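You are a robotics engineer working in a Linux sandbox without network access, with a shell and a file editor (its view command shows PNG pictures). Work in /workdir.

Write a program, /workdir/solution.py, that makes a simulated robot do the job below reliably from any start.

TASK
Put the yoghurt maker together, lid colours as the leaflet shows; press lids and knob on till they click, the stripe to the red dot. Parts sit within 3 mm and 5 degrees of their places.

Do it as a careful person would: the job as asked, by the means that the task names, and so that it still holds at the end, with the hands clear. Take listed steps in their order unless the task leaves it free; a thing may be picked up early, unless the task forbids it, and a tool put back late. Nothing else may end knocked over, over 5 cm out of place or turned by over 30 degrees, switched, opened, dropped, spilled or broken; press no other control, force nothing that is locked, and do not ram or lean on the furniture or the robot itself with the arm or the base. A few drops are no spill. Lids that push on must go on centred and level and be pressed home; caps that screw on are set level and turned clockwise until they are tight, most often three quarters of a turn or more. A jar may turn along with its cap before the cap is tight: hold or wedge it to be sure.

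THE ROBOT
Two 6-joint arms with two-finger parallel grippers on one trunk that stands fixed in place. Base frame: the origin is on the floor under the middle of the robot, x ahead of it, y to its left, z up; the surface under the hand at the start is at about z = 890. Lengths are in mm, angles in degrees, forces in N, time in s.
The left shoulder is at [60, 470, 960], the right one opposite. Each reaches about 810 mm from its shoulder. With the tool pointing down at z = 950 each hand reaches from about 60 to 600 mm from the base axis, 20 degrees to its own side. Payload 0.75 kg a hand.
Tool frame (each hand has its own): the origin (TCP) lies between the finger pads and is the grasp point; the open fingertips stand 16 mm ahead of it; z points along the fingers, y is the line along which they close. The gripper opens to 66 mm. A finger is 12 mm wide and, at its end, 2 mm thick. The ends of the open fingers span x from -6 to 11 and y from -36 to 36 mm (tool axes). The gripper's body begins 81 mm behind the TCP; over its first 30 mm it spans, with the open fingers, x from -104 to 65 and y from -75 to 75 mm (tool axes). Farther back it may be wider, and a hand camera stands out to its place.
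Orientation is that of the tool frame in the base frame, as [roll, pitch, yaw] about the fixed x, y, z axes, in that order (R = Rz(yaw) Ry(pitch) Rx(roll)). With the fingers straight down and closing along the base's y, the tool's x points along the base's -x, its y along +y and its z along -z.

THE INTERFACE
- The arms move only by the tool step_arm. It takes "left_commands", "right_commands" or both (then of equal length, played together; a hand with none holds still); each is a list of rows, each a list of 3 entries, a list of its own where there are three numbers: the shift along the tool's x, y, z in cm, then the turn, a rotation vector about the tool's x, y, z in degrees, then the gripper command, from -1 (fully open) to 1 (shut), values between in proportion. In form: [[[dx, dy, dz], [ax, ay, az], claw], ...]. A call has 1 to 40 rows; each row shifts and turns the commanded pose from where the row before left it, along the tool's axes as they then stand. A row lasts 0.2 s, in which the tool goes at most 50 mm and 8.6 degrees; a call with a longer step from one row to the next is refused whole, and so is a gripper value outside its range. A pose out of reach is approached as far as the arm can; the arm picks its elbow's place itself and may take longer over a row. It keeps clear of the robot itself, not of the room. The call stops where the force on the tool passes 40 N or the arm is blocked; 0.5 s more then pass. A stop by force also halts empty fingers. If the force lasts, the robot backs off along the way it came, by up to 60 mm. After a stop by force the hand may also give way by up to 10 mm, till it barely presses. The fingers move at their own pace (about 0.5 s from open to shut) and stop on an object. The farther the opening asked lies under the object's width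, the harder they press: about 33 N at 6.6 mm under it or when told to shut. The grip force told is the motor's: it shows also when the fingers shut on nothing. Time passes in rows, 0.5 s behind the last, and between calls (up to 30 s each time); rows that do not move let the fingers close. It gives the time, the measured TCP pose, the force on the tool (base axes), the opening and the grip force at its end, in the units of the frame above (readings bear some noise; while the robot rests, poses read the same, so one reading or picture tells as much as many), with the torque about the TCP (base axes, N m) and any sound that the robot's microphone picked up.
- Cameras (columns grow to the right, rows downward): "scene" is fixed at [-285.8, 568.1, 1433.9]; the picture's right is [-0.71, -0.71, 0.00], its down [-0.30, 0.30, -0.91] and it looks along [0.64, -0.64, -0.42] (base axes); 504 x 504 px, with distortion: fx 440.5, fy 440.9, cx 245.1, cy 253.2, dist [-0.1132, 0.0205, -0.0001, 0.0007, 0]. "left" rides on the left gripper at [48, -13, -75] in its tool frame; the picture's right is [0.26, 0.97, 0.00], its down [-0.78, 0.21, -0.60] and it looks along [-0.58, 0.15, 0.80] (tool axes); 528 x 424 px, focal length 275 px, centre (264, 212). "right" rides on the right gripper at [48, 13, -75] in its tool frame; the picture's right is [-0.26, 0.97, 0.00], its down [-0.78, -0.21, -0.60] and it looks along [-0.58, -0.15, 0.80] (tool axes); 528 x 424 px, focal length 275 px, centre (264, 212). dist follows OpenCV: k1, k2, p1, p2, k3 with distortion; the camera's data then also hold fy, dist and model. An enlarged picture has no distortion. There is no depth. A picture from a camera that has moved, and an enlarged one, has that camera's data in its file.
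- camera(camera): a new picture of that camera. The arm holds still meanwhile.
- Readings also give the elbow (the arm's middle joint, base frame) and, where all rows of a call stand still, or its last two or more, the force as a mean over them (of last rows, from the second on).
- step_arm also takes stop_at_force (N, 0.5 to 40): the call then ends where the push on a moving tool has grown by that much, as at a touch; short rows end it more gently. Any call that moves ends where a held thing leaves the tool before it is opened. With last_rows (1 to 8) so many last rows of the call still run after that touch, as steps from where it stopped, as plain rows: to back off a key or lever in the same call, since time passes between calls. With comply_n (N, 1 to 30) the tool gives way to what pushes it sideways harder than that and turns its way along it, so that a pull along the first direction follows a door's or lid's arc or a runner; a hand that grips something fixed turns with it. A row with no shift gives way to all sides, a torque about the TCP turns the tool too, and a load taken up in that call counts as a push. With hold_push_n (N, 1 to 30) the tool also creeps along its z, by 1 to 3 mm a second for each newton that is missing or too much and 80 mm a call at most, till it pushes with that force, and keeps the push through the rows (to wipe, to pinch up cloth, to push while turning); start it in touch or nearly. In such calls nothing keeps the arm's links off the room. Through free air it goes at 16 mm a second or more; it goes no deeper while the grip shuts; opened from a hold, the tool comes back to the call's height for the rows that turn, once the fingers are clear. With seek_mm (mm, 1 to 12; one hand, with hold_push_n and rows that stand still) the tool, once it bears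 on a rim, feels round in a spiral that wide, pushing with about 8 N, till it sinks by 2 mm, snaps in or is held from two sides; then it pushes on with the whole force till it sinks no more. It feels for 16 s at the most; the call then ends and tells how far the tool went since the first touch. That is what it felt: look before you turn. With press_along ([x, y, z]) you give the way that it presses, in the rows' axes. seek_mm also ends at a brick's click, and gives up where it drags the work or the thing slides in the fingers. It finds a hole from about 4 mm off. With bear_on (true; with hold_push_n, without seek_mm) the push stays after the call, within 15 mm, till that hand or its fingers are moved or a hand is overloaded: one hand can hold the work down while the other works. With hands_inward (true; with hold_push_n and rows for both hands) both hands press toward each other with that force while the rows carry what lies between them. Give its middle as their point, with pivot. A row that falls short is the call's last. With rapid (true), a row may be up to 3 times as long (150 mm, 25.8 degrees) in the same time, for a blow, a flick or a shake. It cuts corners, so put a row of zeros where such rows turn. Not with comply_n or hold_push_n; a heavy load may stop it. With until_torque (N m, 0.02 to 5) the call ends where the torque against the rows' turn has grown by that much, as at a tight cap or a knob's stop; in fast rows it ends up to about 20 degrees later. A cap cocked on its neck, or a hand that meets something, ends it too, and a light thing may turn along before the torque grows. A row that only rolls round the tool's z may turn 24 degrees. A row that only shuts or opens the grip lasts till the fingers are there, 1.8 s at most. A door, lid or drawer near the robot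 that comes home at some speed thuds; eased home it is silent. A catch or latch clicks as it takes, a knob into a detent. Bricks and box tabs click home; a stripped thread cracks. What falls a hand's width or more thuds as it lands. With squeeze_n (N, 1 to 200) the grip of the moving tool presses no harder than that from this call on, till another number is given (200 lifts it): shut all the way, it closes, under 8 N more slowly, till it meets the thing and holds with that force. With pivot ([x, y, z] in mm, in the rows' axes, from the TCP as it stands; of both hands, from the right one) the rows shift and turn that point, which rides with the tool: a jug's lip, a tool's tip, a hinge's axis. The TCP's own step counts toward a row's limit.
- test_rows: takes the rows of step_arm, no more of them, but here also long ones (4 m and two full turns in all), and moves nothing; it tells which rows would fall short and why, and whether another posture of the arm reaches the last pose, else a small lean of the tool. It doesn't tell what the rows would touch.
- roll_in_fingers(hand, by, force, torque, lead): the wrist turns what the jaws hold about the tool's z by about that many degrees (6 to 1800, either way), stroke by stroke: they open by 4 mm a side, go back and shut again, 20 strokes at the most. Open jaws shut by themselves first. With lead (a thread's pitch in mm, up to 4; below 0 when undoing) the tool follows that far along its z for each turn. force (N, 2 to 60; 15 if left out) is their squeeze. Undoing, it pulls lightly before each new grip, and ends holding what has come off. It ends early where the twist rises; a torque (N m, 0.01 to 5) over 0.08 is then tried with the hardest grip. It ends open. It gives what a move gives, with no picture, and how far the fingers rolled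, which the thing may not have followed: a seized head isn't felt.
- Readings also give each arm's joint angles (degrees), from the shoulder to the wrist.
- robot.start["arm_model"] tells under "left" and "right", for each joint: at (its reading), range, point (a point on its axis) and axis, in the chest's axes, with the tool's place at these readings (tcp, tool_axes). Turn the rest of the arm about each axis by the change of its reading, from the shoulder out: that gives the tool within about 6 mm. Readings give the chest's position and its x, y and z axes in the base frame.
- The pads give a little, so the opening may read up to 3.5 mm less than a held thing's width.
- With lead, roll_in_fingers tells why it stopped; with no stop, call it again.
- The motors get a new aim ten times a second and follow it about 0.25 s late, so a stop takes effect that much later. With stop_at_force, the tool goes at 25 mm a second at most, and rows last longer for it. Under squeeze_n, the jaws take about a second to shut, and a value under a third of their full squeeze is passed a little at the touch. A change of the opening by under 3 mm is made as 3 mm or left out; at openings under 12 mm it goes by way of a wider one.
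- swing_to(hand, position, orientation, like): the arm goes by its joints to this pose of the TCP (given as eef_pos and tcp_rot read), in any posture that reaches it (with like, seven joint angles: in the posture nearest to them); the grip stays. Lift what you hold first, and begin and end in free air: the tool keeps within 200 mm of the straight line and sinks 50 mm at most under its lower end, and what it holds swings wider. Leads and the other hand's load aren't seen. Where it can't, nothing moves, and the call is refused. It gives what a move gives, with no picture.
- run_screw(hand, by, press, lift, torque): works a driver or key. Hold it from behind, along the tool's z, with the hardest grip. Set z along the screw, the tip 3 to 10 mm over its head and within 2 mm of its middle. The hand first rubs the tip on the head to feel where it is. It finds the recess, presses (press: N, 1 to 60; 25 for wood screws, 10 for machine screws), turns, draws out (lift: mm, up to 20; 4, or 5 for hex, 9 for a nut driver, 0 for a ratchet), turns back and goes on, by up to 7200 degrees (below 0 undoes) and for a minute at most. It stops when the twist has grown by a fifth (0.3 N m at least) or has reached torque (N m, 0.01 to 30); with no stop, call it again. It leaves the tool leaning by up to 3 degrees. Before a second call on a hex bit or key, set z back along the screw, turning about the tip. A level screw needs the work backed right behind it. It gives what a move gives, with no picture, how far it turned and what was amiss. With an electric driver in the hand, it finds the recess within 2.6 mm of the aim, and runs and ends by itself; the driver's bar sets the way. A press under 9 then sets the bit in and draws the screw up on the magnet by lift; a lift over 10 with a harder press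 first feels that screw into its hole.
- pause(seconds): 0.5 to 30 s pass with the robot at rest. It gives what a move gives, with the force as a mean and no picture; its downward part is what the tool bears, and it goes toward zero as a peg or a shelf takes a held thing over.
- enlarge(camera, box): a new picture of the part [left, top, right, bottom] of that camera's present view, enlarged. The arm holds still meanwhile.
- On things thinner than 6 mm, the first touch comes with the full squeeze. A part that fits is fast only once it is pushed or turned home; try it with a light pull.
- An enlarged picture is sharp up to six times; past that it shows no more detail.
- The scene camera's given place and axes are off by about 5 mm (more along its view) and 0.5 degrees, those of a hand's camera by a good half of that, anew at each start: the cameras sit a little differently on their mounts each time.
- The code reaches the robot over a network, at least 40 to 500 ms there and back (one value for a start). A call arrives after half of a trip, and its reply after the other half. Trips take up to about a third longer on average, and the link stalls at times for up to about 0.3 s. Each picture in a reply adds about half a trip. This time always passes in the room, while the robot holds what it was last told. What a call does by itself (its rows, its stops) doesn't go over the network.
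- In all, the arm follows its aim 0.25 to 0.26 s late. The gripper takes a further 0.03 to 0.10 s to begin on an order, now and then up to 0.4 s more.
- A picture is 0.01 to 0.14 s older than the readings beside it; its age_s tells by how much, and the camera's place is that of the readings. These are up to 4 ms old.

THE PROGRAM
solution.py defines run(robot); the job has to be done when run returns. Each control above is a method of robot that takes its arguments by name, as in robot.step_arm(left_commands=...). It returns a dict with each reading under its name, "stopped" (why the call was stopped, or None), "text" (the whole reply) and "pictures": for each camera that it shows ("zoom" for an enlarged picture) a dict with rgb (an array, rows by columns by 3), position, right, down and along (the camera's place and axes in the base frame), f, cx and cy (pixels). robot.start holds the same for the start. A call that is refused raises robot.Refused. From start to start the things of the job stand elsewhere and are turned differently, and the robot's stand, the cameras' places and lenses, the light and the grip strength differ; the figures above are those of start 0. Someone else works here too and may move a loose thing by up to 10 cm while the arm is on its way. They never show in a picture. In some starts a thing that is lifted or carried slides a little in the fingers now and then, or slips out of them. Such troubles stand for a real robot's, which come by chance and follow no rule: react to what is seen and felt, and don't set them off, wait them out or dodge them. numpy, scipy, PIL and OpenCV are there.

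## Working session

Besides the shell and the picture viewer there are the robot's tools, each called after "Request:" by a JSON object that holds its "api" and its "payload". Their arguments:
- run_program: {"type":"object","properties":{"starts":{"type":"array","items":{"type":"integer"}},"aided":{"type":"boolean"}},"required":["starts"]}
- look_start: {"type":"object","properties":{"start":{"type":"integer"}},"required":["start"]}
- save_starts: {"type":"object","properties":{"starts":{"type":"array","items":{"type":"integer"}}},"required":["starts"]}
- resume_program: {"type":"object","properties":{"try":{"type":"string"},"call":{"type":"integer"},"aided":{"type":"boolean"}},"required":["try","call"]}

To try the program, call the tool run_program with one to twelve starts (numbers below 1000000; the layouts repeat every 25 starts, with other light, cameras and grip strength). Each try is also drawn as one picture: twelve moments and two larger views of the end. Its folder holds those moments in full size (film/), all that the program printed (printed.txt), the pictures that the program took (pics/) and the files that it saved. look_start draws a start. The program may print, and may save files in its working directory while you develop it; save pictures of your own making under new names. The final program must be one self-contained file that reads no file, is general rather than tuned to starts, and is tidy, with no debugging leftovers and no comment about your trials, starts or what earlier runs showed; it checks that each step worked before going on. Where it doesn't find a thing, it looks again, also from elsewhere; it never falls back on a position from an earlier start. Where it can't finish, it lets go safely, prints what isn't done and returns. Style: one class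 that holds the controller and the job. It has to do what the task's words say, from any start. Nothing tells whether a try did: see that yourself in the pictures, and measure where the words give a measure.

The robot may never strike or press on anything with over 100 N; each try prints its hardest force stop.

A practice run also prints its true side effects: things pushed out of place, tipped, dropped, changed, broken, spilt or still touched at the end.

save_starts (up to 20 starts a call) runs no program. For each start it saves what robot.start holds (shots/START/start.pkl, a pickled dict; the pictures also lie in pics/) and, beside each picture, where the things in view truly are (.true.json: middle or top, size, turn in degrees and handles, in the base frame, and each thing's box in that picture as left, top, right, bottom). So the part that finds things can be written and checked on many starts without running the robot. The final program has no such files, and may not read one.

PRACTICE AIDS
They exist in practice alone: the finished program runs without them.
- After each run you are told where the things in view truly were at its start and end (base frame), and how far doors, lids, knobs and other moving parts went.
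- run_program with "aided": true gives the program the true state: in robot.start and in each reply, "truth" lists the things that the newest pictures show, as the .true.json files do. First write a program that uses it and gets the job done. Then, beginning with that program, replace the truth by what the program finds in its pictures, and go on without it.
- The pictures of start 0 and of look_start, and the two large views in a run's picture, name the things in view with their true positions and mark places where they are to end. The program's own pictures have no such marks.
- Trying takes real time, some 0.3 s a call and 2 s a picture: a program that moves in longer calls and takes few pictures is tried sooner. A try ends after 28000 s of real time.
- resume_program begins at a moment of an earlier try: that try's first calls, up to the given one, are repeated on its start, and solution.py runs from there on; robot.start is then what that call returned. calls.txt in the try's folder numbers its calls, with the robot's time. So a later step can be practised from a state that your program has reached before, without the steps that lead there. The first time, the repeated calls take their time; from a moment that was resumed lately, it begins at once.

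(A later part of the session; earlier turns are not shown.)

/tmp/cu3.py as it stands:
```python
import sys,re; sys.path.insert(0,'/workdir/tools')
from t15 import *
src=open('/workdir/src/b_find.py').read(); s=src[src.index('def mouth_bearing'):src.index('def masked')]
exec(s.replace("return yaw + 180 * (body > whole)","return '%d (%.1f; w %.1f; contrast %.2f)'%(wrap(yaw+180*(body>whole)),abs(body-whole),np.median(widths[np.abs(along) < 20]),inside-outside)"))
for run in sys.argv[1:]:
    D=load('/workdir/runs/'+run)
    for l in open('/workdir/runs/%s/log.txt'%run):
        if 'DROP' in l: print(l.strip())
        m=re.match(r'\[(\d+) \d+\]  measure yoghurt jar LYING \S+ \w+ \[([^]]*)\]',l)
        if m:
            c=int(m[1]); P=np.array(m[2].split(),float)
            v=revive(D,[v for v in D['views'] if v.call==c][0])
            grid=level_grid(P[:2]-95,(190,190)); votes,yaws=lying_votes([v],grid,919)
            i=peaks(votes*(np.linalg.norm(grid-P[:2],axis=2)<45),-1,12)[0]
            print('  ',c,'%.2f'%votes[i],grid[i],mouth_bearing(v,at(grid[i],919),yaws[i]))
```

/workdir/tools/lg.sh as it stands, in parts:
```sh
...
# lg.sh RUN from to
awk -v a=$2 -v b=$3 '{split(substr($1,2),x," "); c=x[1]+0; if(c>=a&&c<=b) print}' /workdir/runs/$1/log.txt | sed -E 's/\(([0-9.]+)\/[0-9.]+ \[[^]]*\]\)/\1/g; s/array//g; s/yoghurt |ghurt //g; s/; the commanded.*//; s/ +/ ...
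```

```bash
cd /workdir && flt() { grep "!!\|LYING\|roomiest\|survey\|grip\|lower\|NEWPL" runs/$1/log.txt | sed -n '/DROP/,$p' | sed -E "s/'(red|orange|green|blue|black|yellow|purple|knob)': \[[^]]*\],? ?//g; s/yoghurt |ghurt //g; s/ +/ /g" | cut -c1-150; }; flt 031_start2 | grep -v "NEWPL\|SETB\| grip" ; flt 031_start10 | tail -14 | head -8; python /tmp/cu3.py 031_start2 031_start5 031_start10
```

```text
[185 345] !! DROP [ 578.29 -307.66 934. ] mouth 131
[188 357] lower right jar calls 1 above -0.1 miss [0.46 2.46] F [-2.9, -1.2, 3.4]
[203 385] survey right {'jar': [(625, -214, 0.35), (566, -289, 0.62, 'L')]}
[209 402] lower right none calls 1 above 0.7 miss [-0.49 0.29] F [-6.1, -3.4, 1.8]
[220 423] lower right jar calls 2 above 0.6 miss [-0.03 0.21] F [-7.0, -5.8, -0.7]
[227 434] measure jar LYING 132 True [ 567. -285. 944.] d [1. 4. 0.] TRUE jar [568.0, -290.0] yaw 41.0 tilt 90 z [887.0, 951.0]
[229 436] measure jar LYING 132 True [ 567. -285. 944.] d [0. 0. 0.] TRUE jar [568.0, -290.0] yaw 41.0 tilt 90 z [887.0, 951.0]
[229 436] roomiest tried 1 up [-0.71 0. -0.71] az-radial 112
[236 457] lower right none calls 1 above -1.7 miss [-0.66 0.88] F [-12.1, -9.1, -0.5]
[242 476] lower right jar calls 1 above 6.6 miss [ 0.35 -0.02] F [-7.2, -2.7, 7.4]
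[252 494] lower right none calls 2 above -0.5 miss [ 0.04 -0.11] F [-8.3, -2.6, 2.1]
[255 501] !! DROP [ 594.24 -374.39 934. ] mouth -83
[259 519] lower right jar calls 1 above -0.6 miss [ 0.36 -2.39] F [-9.9, -0.1, 1.0]
[275 553] survey right {'jar': [(604, -393, 0.68, 'L')]}
[278 564] measure jar LYING 280 True [ 606. -390. 944.] d [2. 3. 0.] TRUE jar [605.0, -394.0] yaw -172.0 tilt 90 z [884.0, 954.0]
[280 566] measure jar LYING 280 True [ 606. -389. 944.] d [0. 1. 0.] TRUE jar [605.0, -394.0] yaw -172.0 tilt 90 z [884.0, 954.0]
[280 566] roomiest tried 1 up [-0.71 0. -0.71] az-radial -88
[288 593] lower right none calls 1 above -2.0 miss [ 0.84 -1.87] F [-9.0, -0.1, 2.6]
[296 619] lower right jar calls 1 above 0.6 miss [-0.94 1.15] F [-4.2, -1.3, 3.6]
[306 638] lower right none calls 2 above 0.5 miss [-0.05 0.54] F [-5.5, -1.0, 2.4]
[309 644] !! DROP [ 585.16 -283.47 934. ] mouth -114
[313 661] lower right jar calls 1 above -2.9 miss [ 0.07 -1.83] F [-19.4, -3.4, -3.8]
[329 693] survey right {'jar': [(580, -299, 0.63, 'L')]}
[332 705] measure jar LYING 248 True [ 581. -298. 944.] d [1. 1. 0.] TRUE jar [579.0, -302.0] yaw 156.0 tilt 90 z [884.0, 954.0]
[334 707] measure jar LYING 248 True [ 581. -298. 944.] d [0. 0. 0.] TRUE jar [579.0, -302.0] yaw 156.0 tilt 90 z [884.0, 954.0]
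[334 707] roomiest tried 1 up [-0.71 0. -0.71] az-radial -130
[339 727] lower right none calls 1 above -0.6 miss [ 0.66 -1.7 ] F [-7.9, -0.6, 1.5]
[346 750] lower right jar calls 1 above -0.1 miss [ 0.19 -0.01] F [-9.7, -1.9, 2.4]
[357 770] lower right none calls 1 above -0.5 miss [ 0.5 -0.11] F [-6.8, -2.1, 1.1]
[360 777] !! DROP [ 710.66 -298.33 932. ] mouth -147
[364 792] lower right jar calls 1 above -3.9 miss [-2.88 1.4 ] F [-28.3, -6.4, -3.5]
[379 823] survey right {'jar': [(705, -309, 0.46, 'L')]}
[382 833] measure jar LYING 216 True [ 702. -311. 944.] d [-3. -2. 0.] TRUE jar [701.0, -313.0] yaw 104.0 tilt 79 z [881.0, 959.0]
[384 835] measure jar LYING 216 True [ 703. -310. 944.] d [1. 1. 0.] TRUE jar [701.0, -313.0] yaw 104.0 tilt 79 z [881.0, 959.0]
[384 835] roomiest tried 1 up [-0.71 0. -0.71] az-radial -158
[389 854] lower right none calls 1 above -0.9 miss [0.35 0.89] F [-12.6, -0.9, 1.7]
[398 880] lower right jar calls 1 above 1.9 miss [-0.23 -0.56] F [-6.7, -2.4, 4.5]
[409 900] lower right none calls 1 above -0.6 miss [0.25 0.73] F [-8.4, -2.4, 0.9]
[412 906] !! DROP [ 601.09 -264.54 934. ] mouth -165
[415 920] lower right jar calls 1 above -2.2 miss [-0.95 0.47] F [-15.1, -5.3, -2.4]
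[430 950] survey right {'jar': [(586, -269, 0.65, 'L')]}
[433 961] measure jar LYING 196 True [ 586. -267. 944.] d [0. 2. 0.] TRUE jar [584.0, -269.0] yaw 105.0 tilt 90 z [885.0, 953.0]
[435 963] measure jar LYING 196 True [ 586. -267. 944.] d [0. 0. 0.] TRUE jar [584.0, -269.0] yaw 105.0 tilt 90 z [885.0, 953.0]
[435 963] roomiest tried 1 up [-0.71 0. -0.71] az-radial 175
[441 983] lower right none calls 1 above -0.4 miss [-0.08 0.26] F [-7.1, -4.0, 3.1]
[447 1003] lower right jar calls 1 above 1.6 miss [0.88 1.54] F [-8.5, -1.1, 1.2]
[456 1020] lower right none calls 1 above -0.3 miss [-0.22 -0.8 ] F [-10.0, -2.9, 0.4]
[468 1042] lower right jar calls 2 above 1.7 miss [ 0.13 -0.07] F [-3.3, -4.0, 3.7]
[238 470] measure jar LYING 136 True [ 784. -302. 944.] d [0. 0. 0.] TRUE jar [787.0, -303.0] yaw 44.0 tilt 90 z [887.0, 943.0]
[238 470] !! SETBACK RuntimeError: the place is beyond the reach of the right arm
[241 476] measure jar LYING 132 True [ 784. -302. 944.] d [0. 0. 0.] TRUE jar [787.0, -303.0] yaw 44.0 tilt 90 z [887.0, 943.0]
[243 478] measure jar LYING 136 True [ 784. -302. 944.] d [0. 0. 0.] TRUE jar [787.0, -303.0] yaw 44.0 tilt 90 z [887.0, 943.0]
[243 478] !! SETBACK RuntimeError: the place is beyond the reach of the right arm
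[246 484] measure jar LYING 136 True [ 783. -301. 944.] d [-1. 1. 0.] TRUE jar [787.0, -303.0] yaw 44.0 tilt 90 z [887.0, 943.0]
[248 487] measure jar LYING 136 True [ 783. -302. 944.] d [ 0. -1. 0.] TRUE jar [787.0, -303.0] yaw 44.0 tilt 90 z [887.0, 943.0]
[248 487] !! SETBACK RuntimeError: the place is beyond the reach of the right arm
[185 345] !! DROP [ 578.29 -307.66  934.  ] mouth 131
   227 0.65 [ 567. -285.] 132 (4.1; w 46.8; contrast 0.15)
   229 0.63 [ 567. -285.] 132 (4.8; w 46.5; contrast 0.15)
[255 501] !! DROP [ 594.24 -374.39  934.  ] mouth -83
   278 0.68 [ 606. -390.] -80 (6.3; w 47.0; contrast 0.15)
   280 0.65 [ 606. -389.] -80 (5.6; w 46.8; contrast 0.15)
[309 644] !! DROP [ 585.16 -283.47  934.  ] mouth -114
   332 0.65 [ 581. -298.] -112 (4.9; w 45.5; contrast 0.14)
   334 0.66 [ 581. -298.] -112 (4.8; w 45.5; contrast 0.14)
[360 777] !! DROP [ 710.66 -298.33  932.  ] mouth -147
   382 0.60 [ 702. -311.] -144 (2.0; w 45.5; contrast 0.09)
   384 0.60 [ 703. -310.] -144 (2.5; w 45.0; contrast 0.09)
[412 906] !! DROP [ 601.09 -264.54  934.  ] mouth -165
   433 0.68 [ 586. -267.] -164 (4.9; w 46.5; contrast 0.14)
   435 0.68 [ 586. -267.] -164 (5.5; w 46.5; contrast 0.14)
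[164 301] !! DROP [ 716.29 -308.83  932.  ] mouth -139
   211 0.50 [ 706. -322.] -120 (3.1; w 43.0; contrast 0.07)
   213 0.50 [ 707. -322.] -120 (3.0; w 42.8; contrast 0.07)
[237 473] !! DROP [ 740.96 -328.64  932.  ] mouth -141
[176 343] !! DROP [ 753.97 -369.77  932.  ] mouth 146
   221 0.53 [ 783. -302.] 136 (3.1; w 47.2; contrast 0.09)
   223 0.55 [ 783. -302.] 136 (3.3; w 47.0; contrast 0.09)
   226 0.57 [ 783. -302.] 136 (4.3; w 47.0; contrast 0.09)
   228 0.57 [ 783. -302.] 136 (4.1; w 46.8; contrast 0.09)
   231 0.57 [ 784. -302.] 136 (4.1; w 47.0; contrast 0.09)
   233 0.58 [ 783. -301.] 136 (3.5; w 47.2; contrast 0.09)
   236 0.57 [ 784. -302.] 136 (3.4; w 46.8; contrast 0.09)
   238 0.57 [ 784. -302.] 136 (3.5; w 47.0; contrast 0.09)
   241 0.56 [ 784. -302.] 132 (4.9; w 48.0; contrast 0.09)
   243 0.58 [ 784. -302.] 136 (3.8; w 47.2; contrast 0.09)
   246 0.57 [ 783. -301.] 136 (3.5; w 47.2; contrast 0.09)
   248 0.57 [ 783. -302.] 136 (4.1; w 46.8; contrast 0.09)
   251 0.57 [ 784. -302.] 136 (3.9; w 47.0; contrast 0.09)
   253 0.57 [ 784. -302.] 136 (3.7; w 47.2; contrast 0.09)
   256 0.57 [ 784. -302.] 136 (3.8; w 47.0; contrast 0.09)
   258 0.58 [ 784. -302.] 136 (4.0; w 47.0; contrast 0.09)
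```

```bash
cd /workdir && ls && wc -l src/*.py dev/*.py && cat build.sh && ls tries 2>/dev/null | tail -20
```

```text
__pycache__
build.sh
dev
pics
runs
shots
solution.py
src
src_020
src_028
start0
tools
view
   246 src/a_head.py
   314 src/b_find.py
   910 src/c_job.py
   102 dev/dbg.py
    14 dev/e1.py
    10 dev/e2.py
    26 dev/e3.py
    29 dev/e4.py
    29 dev/e5.py
    19 dev/e6.py
    47 dev/e7.py
    35 dev/e8.py
   104 dev/kin.py
    29 dev/x.py
    36 dev/x_drop.py
    14 dev/x_hy.py
    12 dev/x_kc.py
    33 dev/x_kt.py
    14 dev/x_shape.py
  2023 total
#!/bin/sh
cd /workdir
if [ "$1" = final ]; then cat src/a_head.py src/b_find.py src/c_job.py > solution.py; else cat src/a_head.py src/b_find.py src/c_job.py dev/dbg.py $1 > solution.py; fi
python3 -m py_compile solution.py
```

```bash
cd /workdir && cat src/a_head.py
```

```text
"""Puts a yoghurt maker together with two soft-jointed arms and their hand cameras.

Lengths are in mm, angles in degrees, forces in N. Each arm works in the robot's base frame as
that arm measures it, after it has calibrated itself on the maker's ring of wells.
"""
import itertools
from contextlib import suppress
from types import SimpleNamespace as Record

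import cv2
import numpy as np
from scipy.optimize import least_squares
from scipy.spatial.transform import Rotation

UP = np.array([0.0, 0.0, 1.0])
TABLE = 890.0
TRAY = TABLE + 4
CLEAR = TABLE + 124                 # nothing on the table stands this high

# The arms.
JOINTS = [0, 1, 3, 4, 5, 6]         # the readings that belong to real joints
SHOULDER = np.eye(6)[1]
STIFFNESS = np.array([2.5, 4.3, 5.5, 5.0, 5.0, 5.0])      # N m for a degree
PAD = np.array([2.6, 0.0, 12.0])    # where the fingers hold a thing, in the tool frame
TIP = np.array([-2.4, 0.0, 15.5])   # the edge of the shut fingers that presses
OPEN = 66.0
# The corners of a finger; y counts outward from its pad.
FINGER = np.array([[7.7, 0.8, 15.5], [-2.4, 0.4, 15.5], [19.8, 23.4, -40], [-30.3, 9, -50],
                   [25, 4, -46], [25, 34, -46], [25, 36, -62], [-25, 36, -62], [-25, 7, -62]])
# Points on the outside of the fingers' rail and of the housings before and behind it.
BODY = np.array([(x, y, -72) for x in (-25, 25) for y in range(-75, 76, 25)]
                + [(x, y, z) for x, z in ((62, -72), (-80, -100), (-104, -115)) for y in (-25, 0, 25)])
ROOM = 8.0                          # the gap that the hand should keep from other things

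# The maker's base. Its x axis points from the panel to the back.
BASE_RADIUS = 114.0
WELL_TOP, FLOOR, PANEL = TABLE + 46, TABLE + 36, TABLE + 31
WELLS = np.array([[0.0, 0.0]] + [[72 * np.cos(a), 72 * np.sin(a)] for a in np.radians(range(30, 360, 60))])
DOT, SHAFT = np.array([-119.1, 0.0]), np.array([-142.0, 0.0])

# The kinds of parts. A part is found by its rim (radii and bright sides) and measured by its edges
# (radius, depth under the top, bright side), which must show at least so clearly. hold is how far
# under the top the pads go, width what the gripper then reads, opening how far it opens before.
# bulk is the radius of the room that the part takes up on the table.
WELL = Record(rim=((26.0, 1), (28.8, -1)), edges=((26.0, 1.6, 1), (28.8, 0.0, -1)), clearly=0.33,
              hold=4.5, width=55.5, opening=OPEN)
JAR = Record(rim=((20.6, 1), (23.2, -1)), edges=((19.9, 0.0, 1),), clearly=0.33,
             radius=25, bulk=25, height=68, hold=24, width=48.8, opening=62)
LID = Record(rim=((25.9, 0),), edges=((25.9, 0.5, 0),), clearly=0.45,
             radius=26, bulk=26, height=13, hold=5.5, width=50.1, opening=60)
KNOB = Record(rim=((17.2, 1),), edges=((16.45, 12.5, 1), (16.6, 24.8, 1)), clearly=0.45,
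              radius=17, bulk=17, height=24, hold=10, width=10.8, opening=26)
COVER = Record(rim=((16.1, -1),), edges=((15.55, 0.5, -1),), clearly=0.45,
               radius=17, bulk=110, height=109, hold=11, width=32.3, opening=56)
LYING = Record(clearly=0.48, radius=40, bulk=40, height=50, hold=25, width=48.8, opening=OPEN)      # a jar on its side
JAR_TOP = FLOOR + JAR.height
LID_TOP = JAR_TOP + 4

# The lids that are not black: hue and least saturation.
COLOURS = {'red': (0, 0.4), 'orange': (25, 0.3), 'yellow': (52, 0.2), 'green': (135, 0.15),
           'blue': (218, 0.36), 'purple': (272, 0.3)}


def unit(v):
    return v / (np.linalg.norm(v, axis=-1, keepdims=True) + 1e-12)


def turn(rotvec):
    """The matrix of a rotation vector in degrees."""
    return cv2.Rodrigues(np.radians(np.asarray(rotvec, float)))[0]


def turn_of(matrix):
    """The rotation vector, in degrees, of a matrix."""
    return np.degrees(Rotation.from_matrix(matrix).as_rotvec())


def nearest_rotation(matrix):
    u, _, v = np.linalg.svd(matrix)
    return u @ v


def heading(degrees):
    return np.array([np.cos(np.radians(degrees)), np.sin(np.radians(degrees)), 0.0])


def bearing(v):
    return float(np.degrees(np.arctan2(v[1], v[0])))


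def wrap(degrees):
    return (degrees + 180.0) % 360.0 - 180.0


def at(xy, z):
    return np.array([xy[0], xy[1], z], float)


def apart(a, b):
    """The distance of two places as seen from above."""
    return float(np.hypot(a[0] - b[0], a[1] - b[1]))


def circle(centre, radius, z, n=60, bright=0):
    """A level circle as an outline.

    An outline's rows hold a point, the tangent there, and the brighter side: 1 for the right of
    the tangent (a circle's outside), -1 for the left, 0 where it is not known.
    """
    a = np.linspace(0, 2 * np.pi, n, endpoint=False)
    return np.c_[centre[0] + radius * np.cos(a), centre[1] + radius * np.sin(a), np.full(n, z),
                 -np.sin(a), np.cos(a), np.zeros(n), np.full(n, bright)]


def segment(a, b, n=12, bright=0):
    """A straight edge as an outline."""
    a, b = np.asarray(a, float), np.asarray(b, float)
    points = a + np.linspace(0.08, 0.92, n)[:, None] * (b - a)
    return np.c_[points, np.tile(unit(b - a), (n, 1)), np.full(n, bright)]


def placed(outline, rotation, shift, pivot=0.0):
    """The outline turned about the pivot, then shifted."""
    points = (outline[:, :3] - pivot) @ rotation.T + pivot + shift
    return np.c_[points, outline[:, 3:6] @ rotation.T, outline[:, 6]]


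def facing(outline, place):
    """For the points of a circle: the slope at which its outer wall is seen from the place."""
    to_place = place - outline[:, :3]
    return (to_place[:, 0] * outline[:, 4] - to_place[:, 1] * outline[:, 3]) / to_place[:, 2]


def sample(image, pixels):
    """The image's values at fractional pixels; zero outside it."""
    flat = pixels.reshape(-1, 2).astype(np.float32)
    grid = np.vstack([flat, np.zeros((-len(flat) % 256, 2), np.float32)]).reshape(-1, 256, 2)
    values = cv2.remap(image, grid, None, cv2.INTER_LINEAR).reshape((-1,) + image.shape[2:])
    return values[:len(flat)].reshape(pixels.shape[:-1] + image.shape[2:])


def project(view, points):
    v = (np.asarray(points, float) - view.place) @ view.axes
    return view.centre + view.f * v[..., :2] / np.maximum(v[..., 2:], 1.0)


def ray(view, pixels):
    d = (np.asarray(pixels, float) - view.centre) / view.f
    return np.concatenate([d, np.ones(d.shape[:-1] + (1,))], -1) @ view.axes.T


def on_level(view, pixels, z):
    """Where the pixels' rays meet the level z."""
    d = ray(view, pixels)
    return view.place + d * (z - view.place[2]) / np.minimum(d[..., 2:], -1e-3)


def gradients(rgb, blur=0.8):
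    """Gradients of the logarithm of each colour, which exposure and cast do not change."""
    light = cv2.GaussianBlur(np.log(rgb.astype(np.float32) + 12), (0, 0), blur)
    return [cv2.Sobel(light, cv2.CV_32F, *d, ksize=1) / 2 for d in ((1, 0), (0, 1))]


def edge_strength(view, pixels, normals, bright):
    """How clearly, from 0 to 1, edges with these normals and bright sides run through the pixels."""
    gx, gy = sample(view.gradients[0], pixels), sample(view.gradients[1], pixels)
    nx, ny = normals[..., :1], normals[..., 1:]
    across, along = gx * nx + gy * ny, gx * ny - gy * nx
    either = np.sqrt((across ** 2).mean(-1)) - np.sqrt((along ** 2).mean(-1))
    one_way = bright * across.mean(-1) - np.abs(along.mean(-1))
    excess = np.maximum(np.where(bright == 0, either, one_way), 0)
    return excess / (excess + 0.03)


def outline_pixels(view, outline):
    pixels = project(view, outline[:, :3])
    tangent = unit(project(view, outline[:, :3] + 0.1 * outline[:, 3:6]) - pixels)
    return pixels, np.c_[-tangent[:, 1], tangent[:, 0]]


def fit_outline(view, outline, pivot, spread, reach=6.0, mask=None):
    """Moves an outline rigidly onto the picture's edges.

    spread holds the expected size of the shift (3 values) and of the turn about the pivot (3
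    values); reach is how many pixels away the edges may lie. The result tells the motion, how
    clear the edges are there (score), and which share of the outline is in sight (seen).
    """
    mask = view.clear if mask is None else mask
    stiffness = 1 / np.maximum(np.asarray(spread, float), 1e-4) ** 2
    bright = outline[:, 6]
    motion = np.zeros(6)
    for width in np.geomspace(max(reach, 0.7), 0.7, 18):
        moved = placed(outline, turn(motion[3:]), motion[:3], pivot)
        pixels, normals = outline_pixels(view, moved)
        v = (moved[:, :3] - view.place) @ view.axes
        slope = np.c_[normals, -(normals * v[:, :2]).sum(1) / v[:, 2]] * (view.f / v[:, 2:]) @ view.axes.T
        jacobian = np.c_[slope, np.radians(np.cross(moved[:, :3] - pivot - motion[:3], slope))]
        steps = np.linspace(-2.5, 2.5, 21) * width
        probes = pixels[:, None] + steps[:, None] * normals[:, None]
        weights = (edge_strength(view, probes, normals[:, None], bright[:, None]) * sample(mask, probes)) ** 3
        weights *= np.exp(-0.5 * (steps / width) ** 2)
        total = weights.sum(1)
        miss = (weights * steps).sum(1) / (total + 1e-9)
        trust = total / (total + 0.5) / (2 * width) ** 2
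        normal = jacobian.T @ (jacobian * trust[:, None]) + np.diag(stiffness)
        motion += np.linalg.solve(normal, 1.5 * jacobian.T @ (trust * miss) - stiffness * motion)
    pixels, normals = outline_pixels(view, placed(outline, turn(motion[3:]), motion[:3], pivot))
    seen = sample(mask, pixels)
    score = (edge_strength(view, pixels, normals, bright) * seen).sum() / (seen.sum() + 1e-6)
    return Record(shift=motion[:3], turn=turn(motion[3:]), score=float(score), seen=float(seen.mean()))


def level_grid(corner, size, step=1.0):
    x, y = (corner[i] + step * np.arange(int(size[i] / step)) for i in (0, 1))
    return np.stack(np.meshgrid(x, y, indexing='ij'), -1)


def raised_grid(grid, z):
    return np.dstack([grid, np.full(grid.shape[:2], z)])


def ring_votes(view, grid, z, edges):
    """For each place of a 1 mm grid: the evidence of a level ring there, and the share in sight.

    edges lists the radius and the bright side of each of the ring's edges.
    """
    pixels = project(view, raised_grid(grid, z))
    seen = cv2.erode(sample(view.clear, pixels), np.ones((3, 3)))
    along_y, along_x = gradients(sample(cv2.GaussianBlur(view.rgb, (0, 0), 0.6), pixels), 0.6)
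    cos2, sin2 = (along_x ** 2 - along_y ** 2).mean(-1), (2 * along_x * along_y).mean(-1)
    scale = seen / (np.hypot(cos2, sin2) + 0.012 ** 2)
    cos1, sin1 = along_x.mean(-1) * np.sqrt(scale), along_y.mean(-1) * np.sqrt(scale)
    n = int(max(r for r, _ in edges)) + 3
    dx, dy = np.mgrid[-n:n + 1, -n:n + 1].astype(np.float32)
    distance = np.hypot(dx, dy) + 1e-6
    dx, dy = dx / distance, dy / distance
    rings = [np.exp(-0.5 * (distance - r) ** 2) for r, _ in edges]
    whole = sum(rings)
    signed = sum(ring * bright for ring, (_, bright) in zip(rings, edges))
    unsigned = sum(ring * (bright == 0) for ring, (_, bright) in zip(rings, edges))

    def summed(field, kernel):
        return cv2.filter2D(field, -1, kernel / whole.sum(), borderType=cv2.BORDER_CONSTANT)

    votes = summed(cos2 * scale, unsigned * (dx ** 2 - dy ** 2)) + summed(sin2 * scale, unsigned * 2 * dx * dy)
    return votes + summed(cos1, signed * dx) + summed(sin1, signed * dy), summed(seen, whole)
```

```bash
cd /workdir && cat src/b_find.py
```

```text
def peaks(field, least, spacing):
    """The places of a field's local maxima, highest first."""
    field = field.astype(np.float32)
    highest = cv2.dilate(field, np.ones((2 * spacing + 1,) * 2))
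    return sorted(map(tuple, np.argwhere((field == highest) & (field > least))), key=lambda i: -field[i])


def steepness(view, grid, z):
    """For each place of the grid at the level z: from 0 to 1, how steeply the view looks down on it."""
    return np.clip(1.4 - np.linalg.norm(grid - view.place[:2], axis=2) / (view.place[2] - z), 0, 1)


def top_votes(views, grid, z, kind):
    """For each place of the grid: the evidence in all views of a part whose top lies at z."""
    z -= kind.edges[0][1]
    total, weight = 0.0, 0.25
    for view in views:
        votes, seen = ring_votes(view, grid, z, kind.rim)
        if kind.rim[0][1]:
            votes = votes + 0.5 * ring_votes(view, grid, z, [(radius, 0) for radius, _ in kind.rim])[0]
        steep = steepness(view, grid, z)
        total = total + steep * cv2.GaussianBlur(cv2.dilate(votes, np.ones((3, 3))), (0, 0), 1.2)
        weight = weight + steep * seen
    return total / weight


def tint(view, points):
    """How green the view is at these points. Glass is greener than the tray and the table."""
    light = np.log(sample(view.rgb, project(view, points)).astype(np.float32) + 12)
    return light[..., 1] - light[..., 0]


def lying_votes(views, grid, z):
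    """For each place of the grid: the evidence of a jar that lies with its axis at z, and that axis' bearing."""
    points, slopes, weight = raised_grid(grid, z), 0.0, 0.02
    for view in views:
        seen = cv2.erode(sample(view.clear, project(view, points)), np.ones((9, 9)))
        slope = np.array(np.gradient(cv2.GaussianBlur(tint(view, points), (0, 0), 2.0)))
        trust = seen * steepness(view, grid, z) ** 3
        slopes, weight = slopes + trust * slope / (np.linalg.norm(slope, axis=0) + 0.004), weight + trust
    offsets, yaws, votes = level_grid((-50, -50), (101, 101)), np.arange(0, 180, 4), []
    for yaw in yaws:
        inside = (np.abs(offsets @ turn([0, 0, yaw])[:2, :2]) < (JAR.height / 2 + 2, JAR.radius)).all(-1)
        kernel = np.array(np.gradient(cv2.GaussianBlur(inside.astype(float), (0, 0), 1.5)))
        kernel /= np.linalg.norm(kernel, axis=0).sum()
        votes.append(sum(cv2.filter2D(slope / weight, -1, part, borderType=cv2.BORDER_CONSTANT)
                         for slope, part in zip(slopes, kernel)))
    return np.max(votes, 0), yaws[np.argmax(votes, 0)]


def mouth_bearing(view, middle, yaw):
    """The yaw or its opposite, whichever points to the narrow end of the jar that lies there."""
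    grid = level_grid((-45, -30), (90, 60), 0.25)
    shade = cv2.GaussianBlur(tint(view, middle + grid @ turn([0, 0, yaw])[:, :2].T), (0, 0), 2)
    along, across = grid[:, 0, 0], np.abs(grid[0, :, 1])
    inside, outside = (np.median(shade[np.abs(along) < 25][:, band]) for band in (across < 18, across > 27))
    widths = 0.25 * ((shade > (inside + outside) / 2) | (across < 18)).sum(1)
    narrower = np.median(widths[np.abs(along) < 20]) - widths
    # The stretch that is as wide as the body lies nearer to the bottom than the whole jar does.
    body, whole = (along[narrower < limit].mean() for limit in (2, 8))
    return yaw + 180 * (body > whole)


def masked(view, hulls, margin):
    """A mask of the picture without its border and without the hulls of these sets of points."""
    hidden = np.zeros(view.rgb.shape[:2], np.uint8)
    for points in hulls:
        cv2.fillConvexPoly(hidden, cv2.convexHull(project(view, points).astype(np.int32)), 1)
    hidden = cv2.dilate(hidden, np.ones((2 * margin + 1,) * 2))
    hidden[:2] = hidden[-2:] = hidden[:, :2] = hidden[:, -2:] = 1
    return (1 - hidden).astype(np.float32)


def finger_corners(width):
    return [FINGER * [1, side, 1] + [0, side * width / 2, 0] for side in (-1, 1)]


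def finger_outline(width):
    return np.vstack([segment(*edge) for a, b, a2, b2, *_ in finger_corners(width)
                      for edge in ((a, b, 14), (a, a + 0.45 * (a2 - a), 20), (b, b + 0.6 * (b2 - b), 20))])


def rectangle(x0, x1, half_width):
    """A level rectangle that is bright inside, as an outline."""
    corners = [(x0, -half_width, 0), (x1, -half_width, 0), (x1, half_width, 0), (x0, half_width, 0)]
    return np.vstack([segment(a, b, int(apart(a, b)), -1) for a, b in zip(corners, corners[1:] + corners[:1])])


def part_outline(kind, top):
    return np.vstack([circle(top, radius, top[2] - depth, 48, bright) for radius, depth, bright in kind.edges])


def knob_outline(top, yaw, place):
    """The stripe and the disc's contour of a knob as seen from the place."""
    upper, lower = np.split(part_outline(KNOB, top), 2)
    disc = np.vstack([upper[facing(upper, place) < 0], lower[facing(lower, place) >= 0]])
    sight = place - disc[:, :3]
    over_bar = (disc[:, :3] + sight * (top[2] - disc[:, 2:3]) / sight[:, 2:] - top) @ turn([0, 0, yaw])
    disc = disc[(np.abs(over_bar[:, :2]) > [17, 7]).any(1)]
    return np.vstack([disc, placed(rectangle(1.9, 14.45, 1.25), turn([0, 0, yaw]), top)])


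def fit_part(view, kind, top, yaw, depths, reaches, mask=None):
    """Fits of a part's outline, begun at several depths along the line of sight; the clearest first."""
    fits = []
    for depth, reach in itertools.product(depths, reaches):
        start = top + depth * unit(top - view.place)
        outline = knob_outline(start, yaw, view.place) if kind is KNOB else part_outline(kind, start)
        fit = fit_outline(view, outline, start, [3, 3, 3, 0, 0, 8 * (kind is KNOB)], reach, mask)
        fit.top, fit.yaw = start + fit.shift, yaw + turn_of(fit.turn)[2]
        fits.append(fit)
    return sorted(fits, key=lambda fit: -fit.score)


def on_base(base, xy, z):
    """A place that is given in the base's own axes."""
    return at(base.centre[:2] + turn([0, 0, base.yaw])[:2, :2] @ xy, z)


def unhidden(outline, place, tops):
    """The part of an outline that the jars with these tops leave in sight from the place."""
    points = outline[:, :3]
    for top in tops:
        reach = (place - points)[:, :2] * ((top[2] - points[:, 2:]) / (place[2] - points[:, 2:]))
        along = np.clip(((top[:2] - points[:, :2]) * reach).sum(1) / ((reach ** 2).sum(1) + 1e-9), 0, 1)
        outline = outline[np.linalg.norm(points[:, :2] + along[:, None] * reach - top[:2], axis=1) > 28]
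        points = outline[:, :3]
    return outline


def base_outline(base, contents, place):
    """The edges of the base and its lids as seen from the place; contents names each well's top part."""
    wells = np.array([on_base(base, xy, WELL_TOP) for xy in WELLS])
    pieces = [circle(base.centre, 102.3, WELL_TOP - 2.2, 120, 1), circle(on_base(base, DOT, 0), 4, PANEL, 20, 1)]
    ledge = circle(base.centre, 113.7, FLOOR - 1, 120, -1)
    pieces.append(ledge[np.linalg.norm(ledge[:, :2] - on_base(base, SHAFT, 0)[:2], axis=1) > 62])
    corners = [on_base(base, xy, PANEL - 3) for xy in ((-110, 48.6), (-173.2, 48.6), (-173.2, -48.6), (-110, -48.6))]
    pieces += [segment(a, b, 14, -1) for a, b in zip(corners, corners[1:])]
    foot = circle(base.centre, 102.3, FLOOR + 0.6, 120, -1)
    between = np.linalg.norm(foot[:, None, :2] - wells[:, :2], axis=2).min(1) > 38
    pieces.append(foot[between & (facing(foot, place) < -0.15)])
    for well in wells[[kind is WELL for kind in contents]]:
        pieces.append(part_outline(WELL, well))
        for radius, _, bright in WELL.edges:
            foot = circle(well, radius, FLOOR + 0.6, 40, -bright)
            pieces.append(foot[facing(foot, place) * bright < -0.15])
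    jars = [at(well, LID_TOP) for well, kind in zip(wells, contents) if kind is not WELL]
    lids = [part_outline(LID, at(well, LID_TOP - 1)) for well, kind in zip(wells, contents) if kind is LID]
    return np.vstack([unhidden(np.vstack(pieces), place, jars)] + lids)


def top_in_base(kind):
    return WELL_TOP if kind is WELL else JAR_TOP if kind is JAR else LID_TOP


def search_base(view, contents, yaw):
    """The likeliest place of the base in a picture, turned by up to 30 degrees from the yaw."""
    half, border = 190, 80
    middle = on_level(view, view.centre, WELL_TOP)
    grid = level_grid(middle[:2] - half - border, (2 * (half + border),) * 2)
    votes = {}
    for kind in contents:
        if id(kind) not in votes:
            field, _ = ring_votes(view, grid, top_in_base(kind), [(radius, 0) for radius, _ in kind.rim])
            votes[id(kind)] = cv2.GaussianBlur(cv2.dilate(field, np.ones((3, 3))), (0, 0), 1.0)
    best, found = -np.inf, None
    for angle, scale in itertools.product(yaw + np.arange(-30, 30, 2), (0.95, 1.0, 1.05)):
        corners = border + np.round(scale * WELLS @ turn([0, 0, angle])[:2, :2].T).astype(int)
        total = sum(votes[id(kind)][x:x + 2 * half, y:y + 2 * half] for kind, (x, y) in zip(contents, corners))
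        x, y = np.unravel_index(total.argmax(), total.shape)
        if total[x, y] > best:
            best, found = total[x, y], Record(centre=at(grid[border + x, border + y], WELL_TOP), yaw=float(angle))
    return found


def redness_of_dot(view, base):
    """How much redder than its surroundings the place of the base's dot is."""
    def redness(radius):
        pixels = project(view, circle(on_base(base, DOT, 0), radius, PANEL, 12)[:, :3])
        rgb = sample(view.rgb, pixels).astype(float)
        return np.log((rgb[:, 0] + 12) / (rgb[:, 1] + 12)) * sample(view.clear, pixels)
    return np.median(redness(1.5)) - np.percentile(redness(8), 80)


def drift_of_print(before, after, shaft, yaw):
    """How far the lettering round the shaft seems to have moved from one view to another."""
    step, most, inks = 0.25, 4, []
    for view, margin in ((before, 0), (after, most)):
        grid = level_grid((-30 - margin, -44 - margin), (44 + 2 * margin, 88 + 2 * margin), step)
        pixels = project(view, shaft + grid @ turn([0, 0, yaw])[:, :2].T)
        light = np.log(sample(view.rgb, pixels).mean(-1) + 12).astype(np.float32)
        ink = np.maximum(cv2.morphologyEx(light, cv2.MORPH_BLACKHAT, np.ones((13, 13))) - 0.1, 0)
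        inks.append(ink * cv2.erode(sample(view.clear, pixels), np.ones((9, 9))))
    match = cv2.matchTemplate(inks[1], inks[0], cv2.TM_CCORR_NORMED)
    drift = np.array(np.unravel_index(match.argmax(), match.shape)) * step - most
    return turn([0, 0, yaw])[:, :2] @ drift * (match.max() > 0.4)


def stripe_bearing(view, top):
    """Which way the white stripe points on a knob with this top."""
    grid = level_grid((-20, -20), (40, 40), 0.5)
    light = sample(view.rgb, project(view, top + raised_grid(grid, 0))).mean(-1)
    ridge = cv2.GaussianBlur(cv2.morphologyEx(light, cv2.MORPH_TOPHAT, np.ones((9, 9))), (0, 0), 1.6)
    ridge[np.linalg.norm(grid, axis=2) > 12] = 0
    return bearing((np.maximum(ridge - 0.6 * ridge.max(), 0)[..., None] * grid).sum((0, 1)))


def hand_points(opening):
    """Points on the outside of the hand, in the tool frame."""
    finger = np.vstack([np.linspace(FINGER[0], (22, 24, -44), 6), np.linspace(FINGER[1], (-28, 22, -55), 6)])
    return np.vstack([(finger + [0, opening / 2, 0]) * [1, side, 1] for side in (-1, 1)] + [BODY])


def least_gap(points, cylinders):
    """How near the points come to upright cylinders, given as rows of x, y, radius and top."""
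    sideways = np.linalg.norm(points[:, None, :2] - cylinders[:, :2], axis=2) - cylinders[:, 2]
    return np.maximum(sideways, points[:, 2:] - cylinders[:, 3]).min()


def hue_and_saturation(rgb):
    hsv = cv2.cvtColor(rgb.astype(np.float32).reshape(-1, 1, 3), cv2.COLOR_RGB2HSV)
    return hsv[..., 0].reshape(rgb.shape[:-1]), hsv[..., 1].reshape(rgb.shape[:-1])


def nearest_colour(hue):
    """The index in COLOURS of the colour that each hue is nearest to."""
    return np.abs(wrap(hue[..., None] - np.array([h for h, _ in COLOURS.values()]))).argmin(-1)


def lid_colour(views, top):
    points = np.vstack([circle(top, radius, top[2], 12)[:, :3] for radius in (6, 12, 18)])
    samples = []
    for view in views:
        pixels = project(view, points)
        if apart(view.place, top) < 1.2 * (view.place[2] - top[2]):
            samples.extend(sample(view.rgb, pixels)[sample(view.clear, pixels) > 0.9] + 1.0)
    if not samples:
        return None
    hue, saturation = hue_and_saturation(np.median(samples / np.sum(samples, 1, keepdims=True), 0)[None])
    name = list(COLOURS)[nearest_colour(hue)[0]]
    return name if saturation[0] > COLOURS[name][1] else 'black'


def read_plan(rgb):
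    """The lids' colours in the order of WELLS, from the leaflet's drawing from above, or None."""
    smooth = cv2.GaussianBlur(rgb.astype(np.float32), (0, 0), 1.2)
    ink = smooth / (cv2.blur(cv2.dilate(smooth, np.ones((81, 81))), (25, 25)) + 1)
    hue, saturation = hue_and_saturation(ink)
    vivid = ((saturation > 0.3) & (np.ptp(ink, axis=-1) > 0.17)).astype(np.uint8)
    nearest, spots = nearest_colour(hue), []
    for colour in range(len(COLOURS)):
        _, _, stats, centres = cv2.connectedComponentsWithStats(vivid * (nearest == colour), connectivity=4)
        area, box = stats[:, 4], stats[:, 2] * stats[:, 3]
        spots.append(centres[(area >= 25) & (area < 2000) & (area > 0.55 * box)])
    if not all(len(s) for s in spots):
        return None
    corners = np.c_[WELLS[1:], np.ones(6)]
    largest, plan = 0, None
    for first in spots[0]:
        ring = np.array([s[np.linalg.norm(s - first, axis=1).argmin()] for s in spots])
        anticlockwise = np.argsort(np.arctan2(*(ring - ring.mean(0)).T))
        readings = []
        for colours in (np.roll(anticlockwise, step) for step in range(6)):
            mapping = np.linalg.lstsq(corners, ring[colours], rcond=None)[0]
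            size = np.sqrt(abs(np.linalg.det(mapping[:2])))
            centre, knob = sample(ink.max(-1), np.array([[0, 0, 1], [*SHAFT, 1]]) @ mapping)
            if np.abs(corners @ mapping - ring[colours]).max() < 8 * size and centre < 0.6:
                readings.append((knob, size, colours))
        # Of the six ways to turn the drawing, one has the dark knob where the others have paper.
        readings.sort(key=lambda reading: reading[0])
        if len(readings) == 6 and readings[0][0] < 0.6 < 0.85 * readings[1][0] and readings[0][1] > largest:
            _, largest, colours = readings[0]
            plan = ('black',) + tuple(list(COLOURS)[c] for c in colours)
    return plan


def kinematics(model, joints):
    """The tool's place and axes at these joint angles, and its Jacobian (per radian)."""
    rotation, shift, axes, points = np.eye(3), np.zeros(3), [], []
    for axis, point, change in zip(model.axes, model.points, joints - model.joints):
        axes.append(rotation @ axis)
        points.append(rotation @ point + shift)
        step = turn(axis * change)
        shift = shift + rotation @ (point - step @ point)
        rotation = rotation @ step
    place, axes = rotation @ model.place + shift, np.array(axes)
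    return place, rotation @ model.tool, np.vstack([np.cross(axes, place - np.array(points)).T, axes.T])


def joints_for(model, place, axes, joints):
    """The joint angles, near these, that come nearest to a pose, and by how far they miss it."""
    joints, weights = np.array(joints, float), np.array([1, 1, 1, 200, 200, 200.0])
    for _ in range(60):
        reached, turned, jacobian = kinematics(model, joints)
        miss = np.r_[place - reached, np.radians(turn_of(axes @ turned.T))] * weights
        jacobian = jacobian * weights[:, None]
        step = np.degrees(np.linalg.solve(jacobian.T @ jacobian + 4 * np.eye(6), jacobian.T @ miss))
        joints += step * min(1, 15 / (np.abs(step).max() + 1e-9))
        if np.abs(step).max() < 1e-4:
            break
    return joints, np.linalg.norm(miss)


def tilted(degrees):
    """The upward direction in the frame of a tool that leans outward with its camera on top."""
    return np.array([np.sin(np.radians(degrees)), 0, -np.cos(np.radians(degrees))])


def attitude(azimuth, up):
    """Tool axes in which up points upward and x, seen from above, points to the azimuth."""
    ahead = unit(np.array([1.0, 0, 0]) - up[0] * up)
    return turn([0, 0, azimuth]) @ np.array([ahead, np.cross(up, ahead), up])
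```

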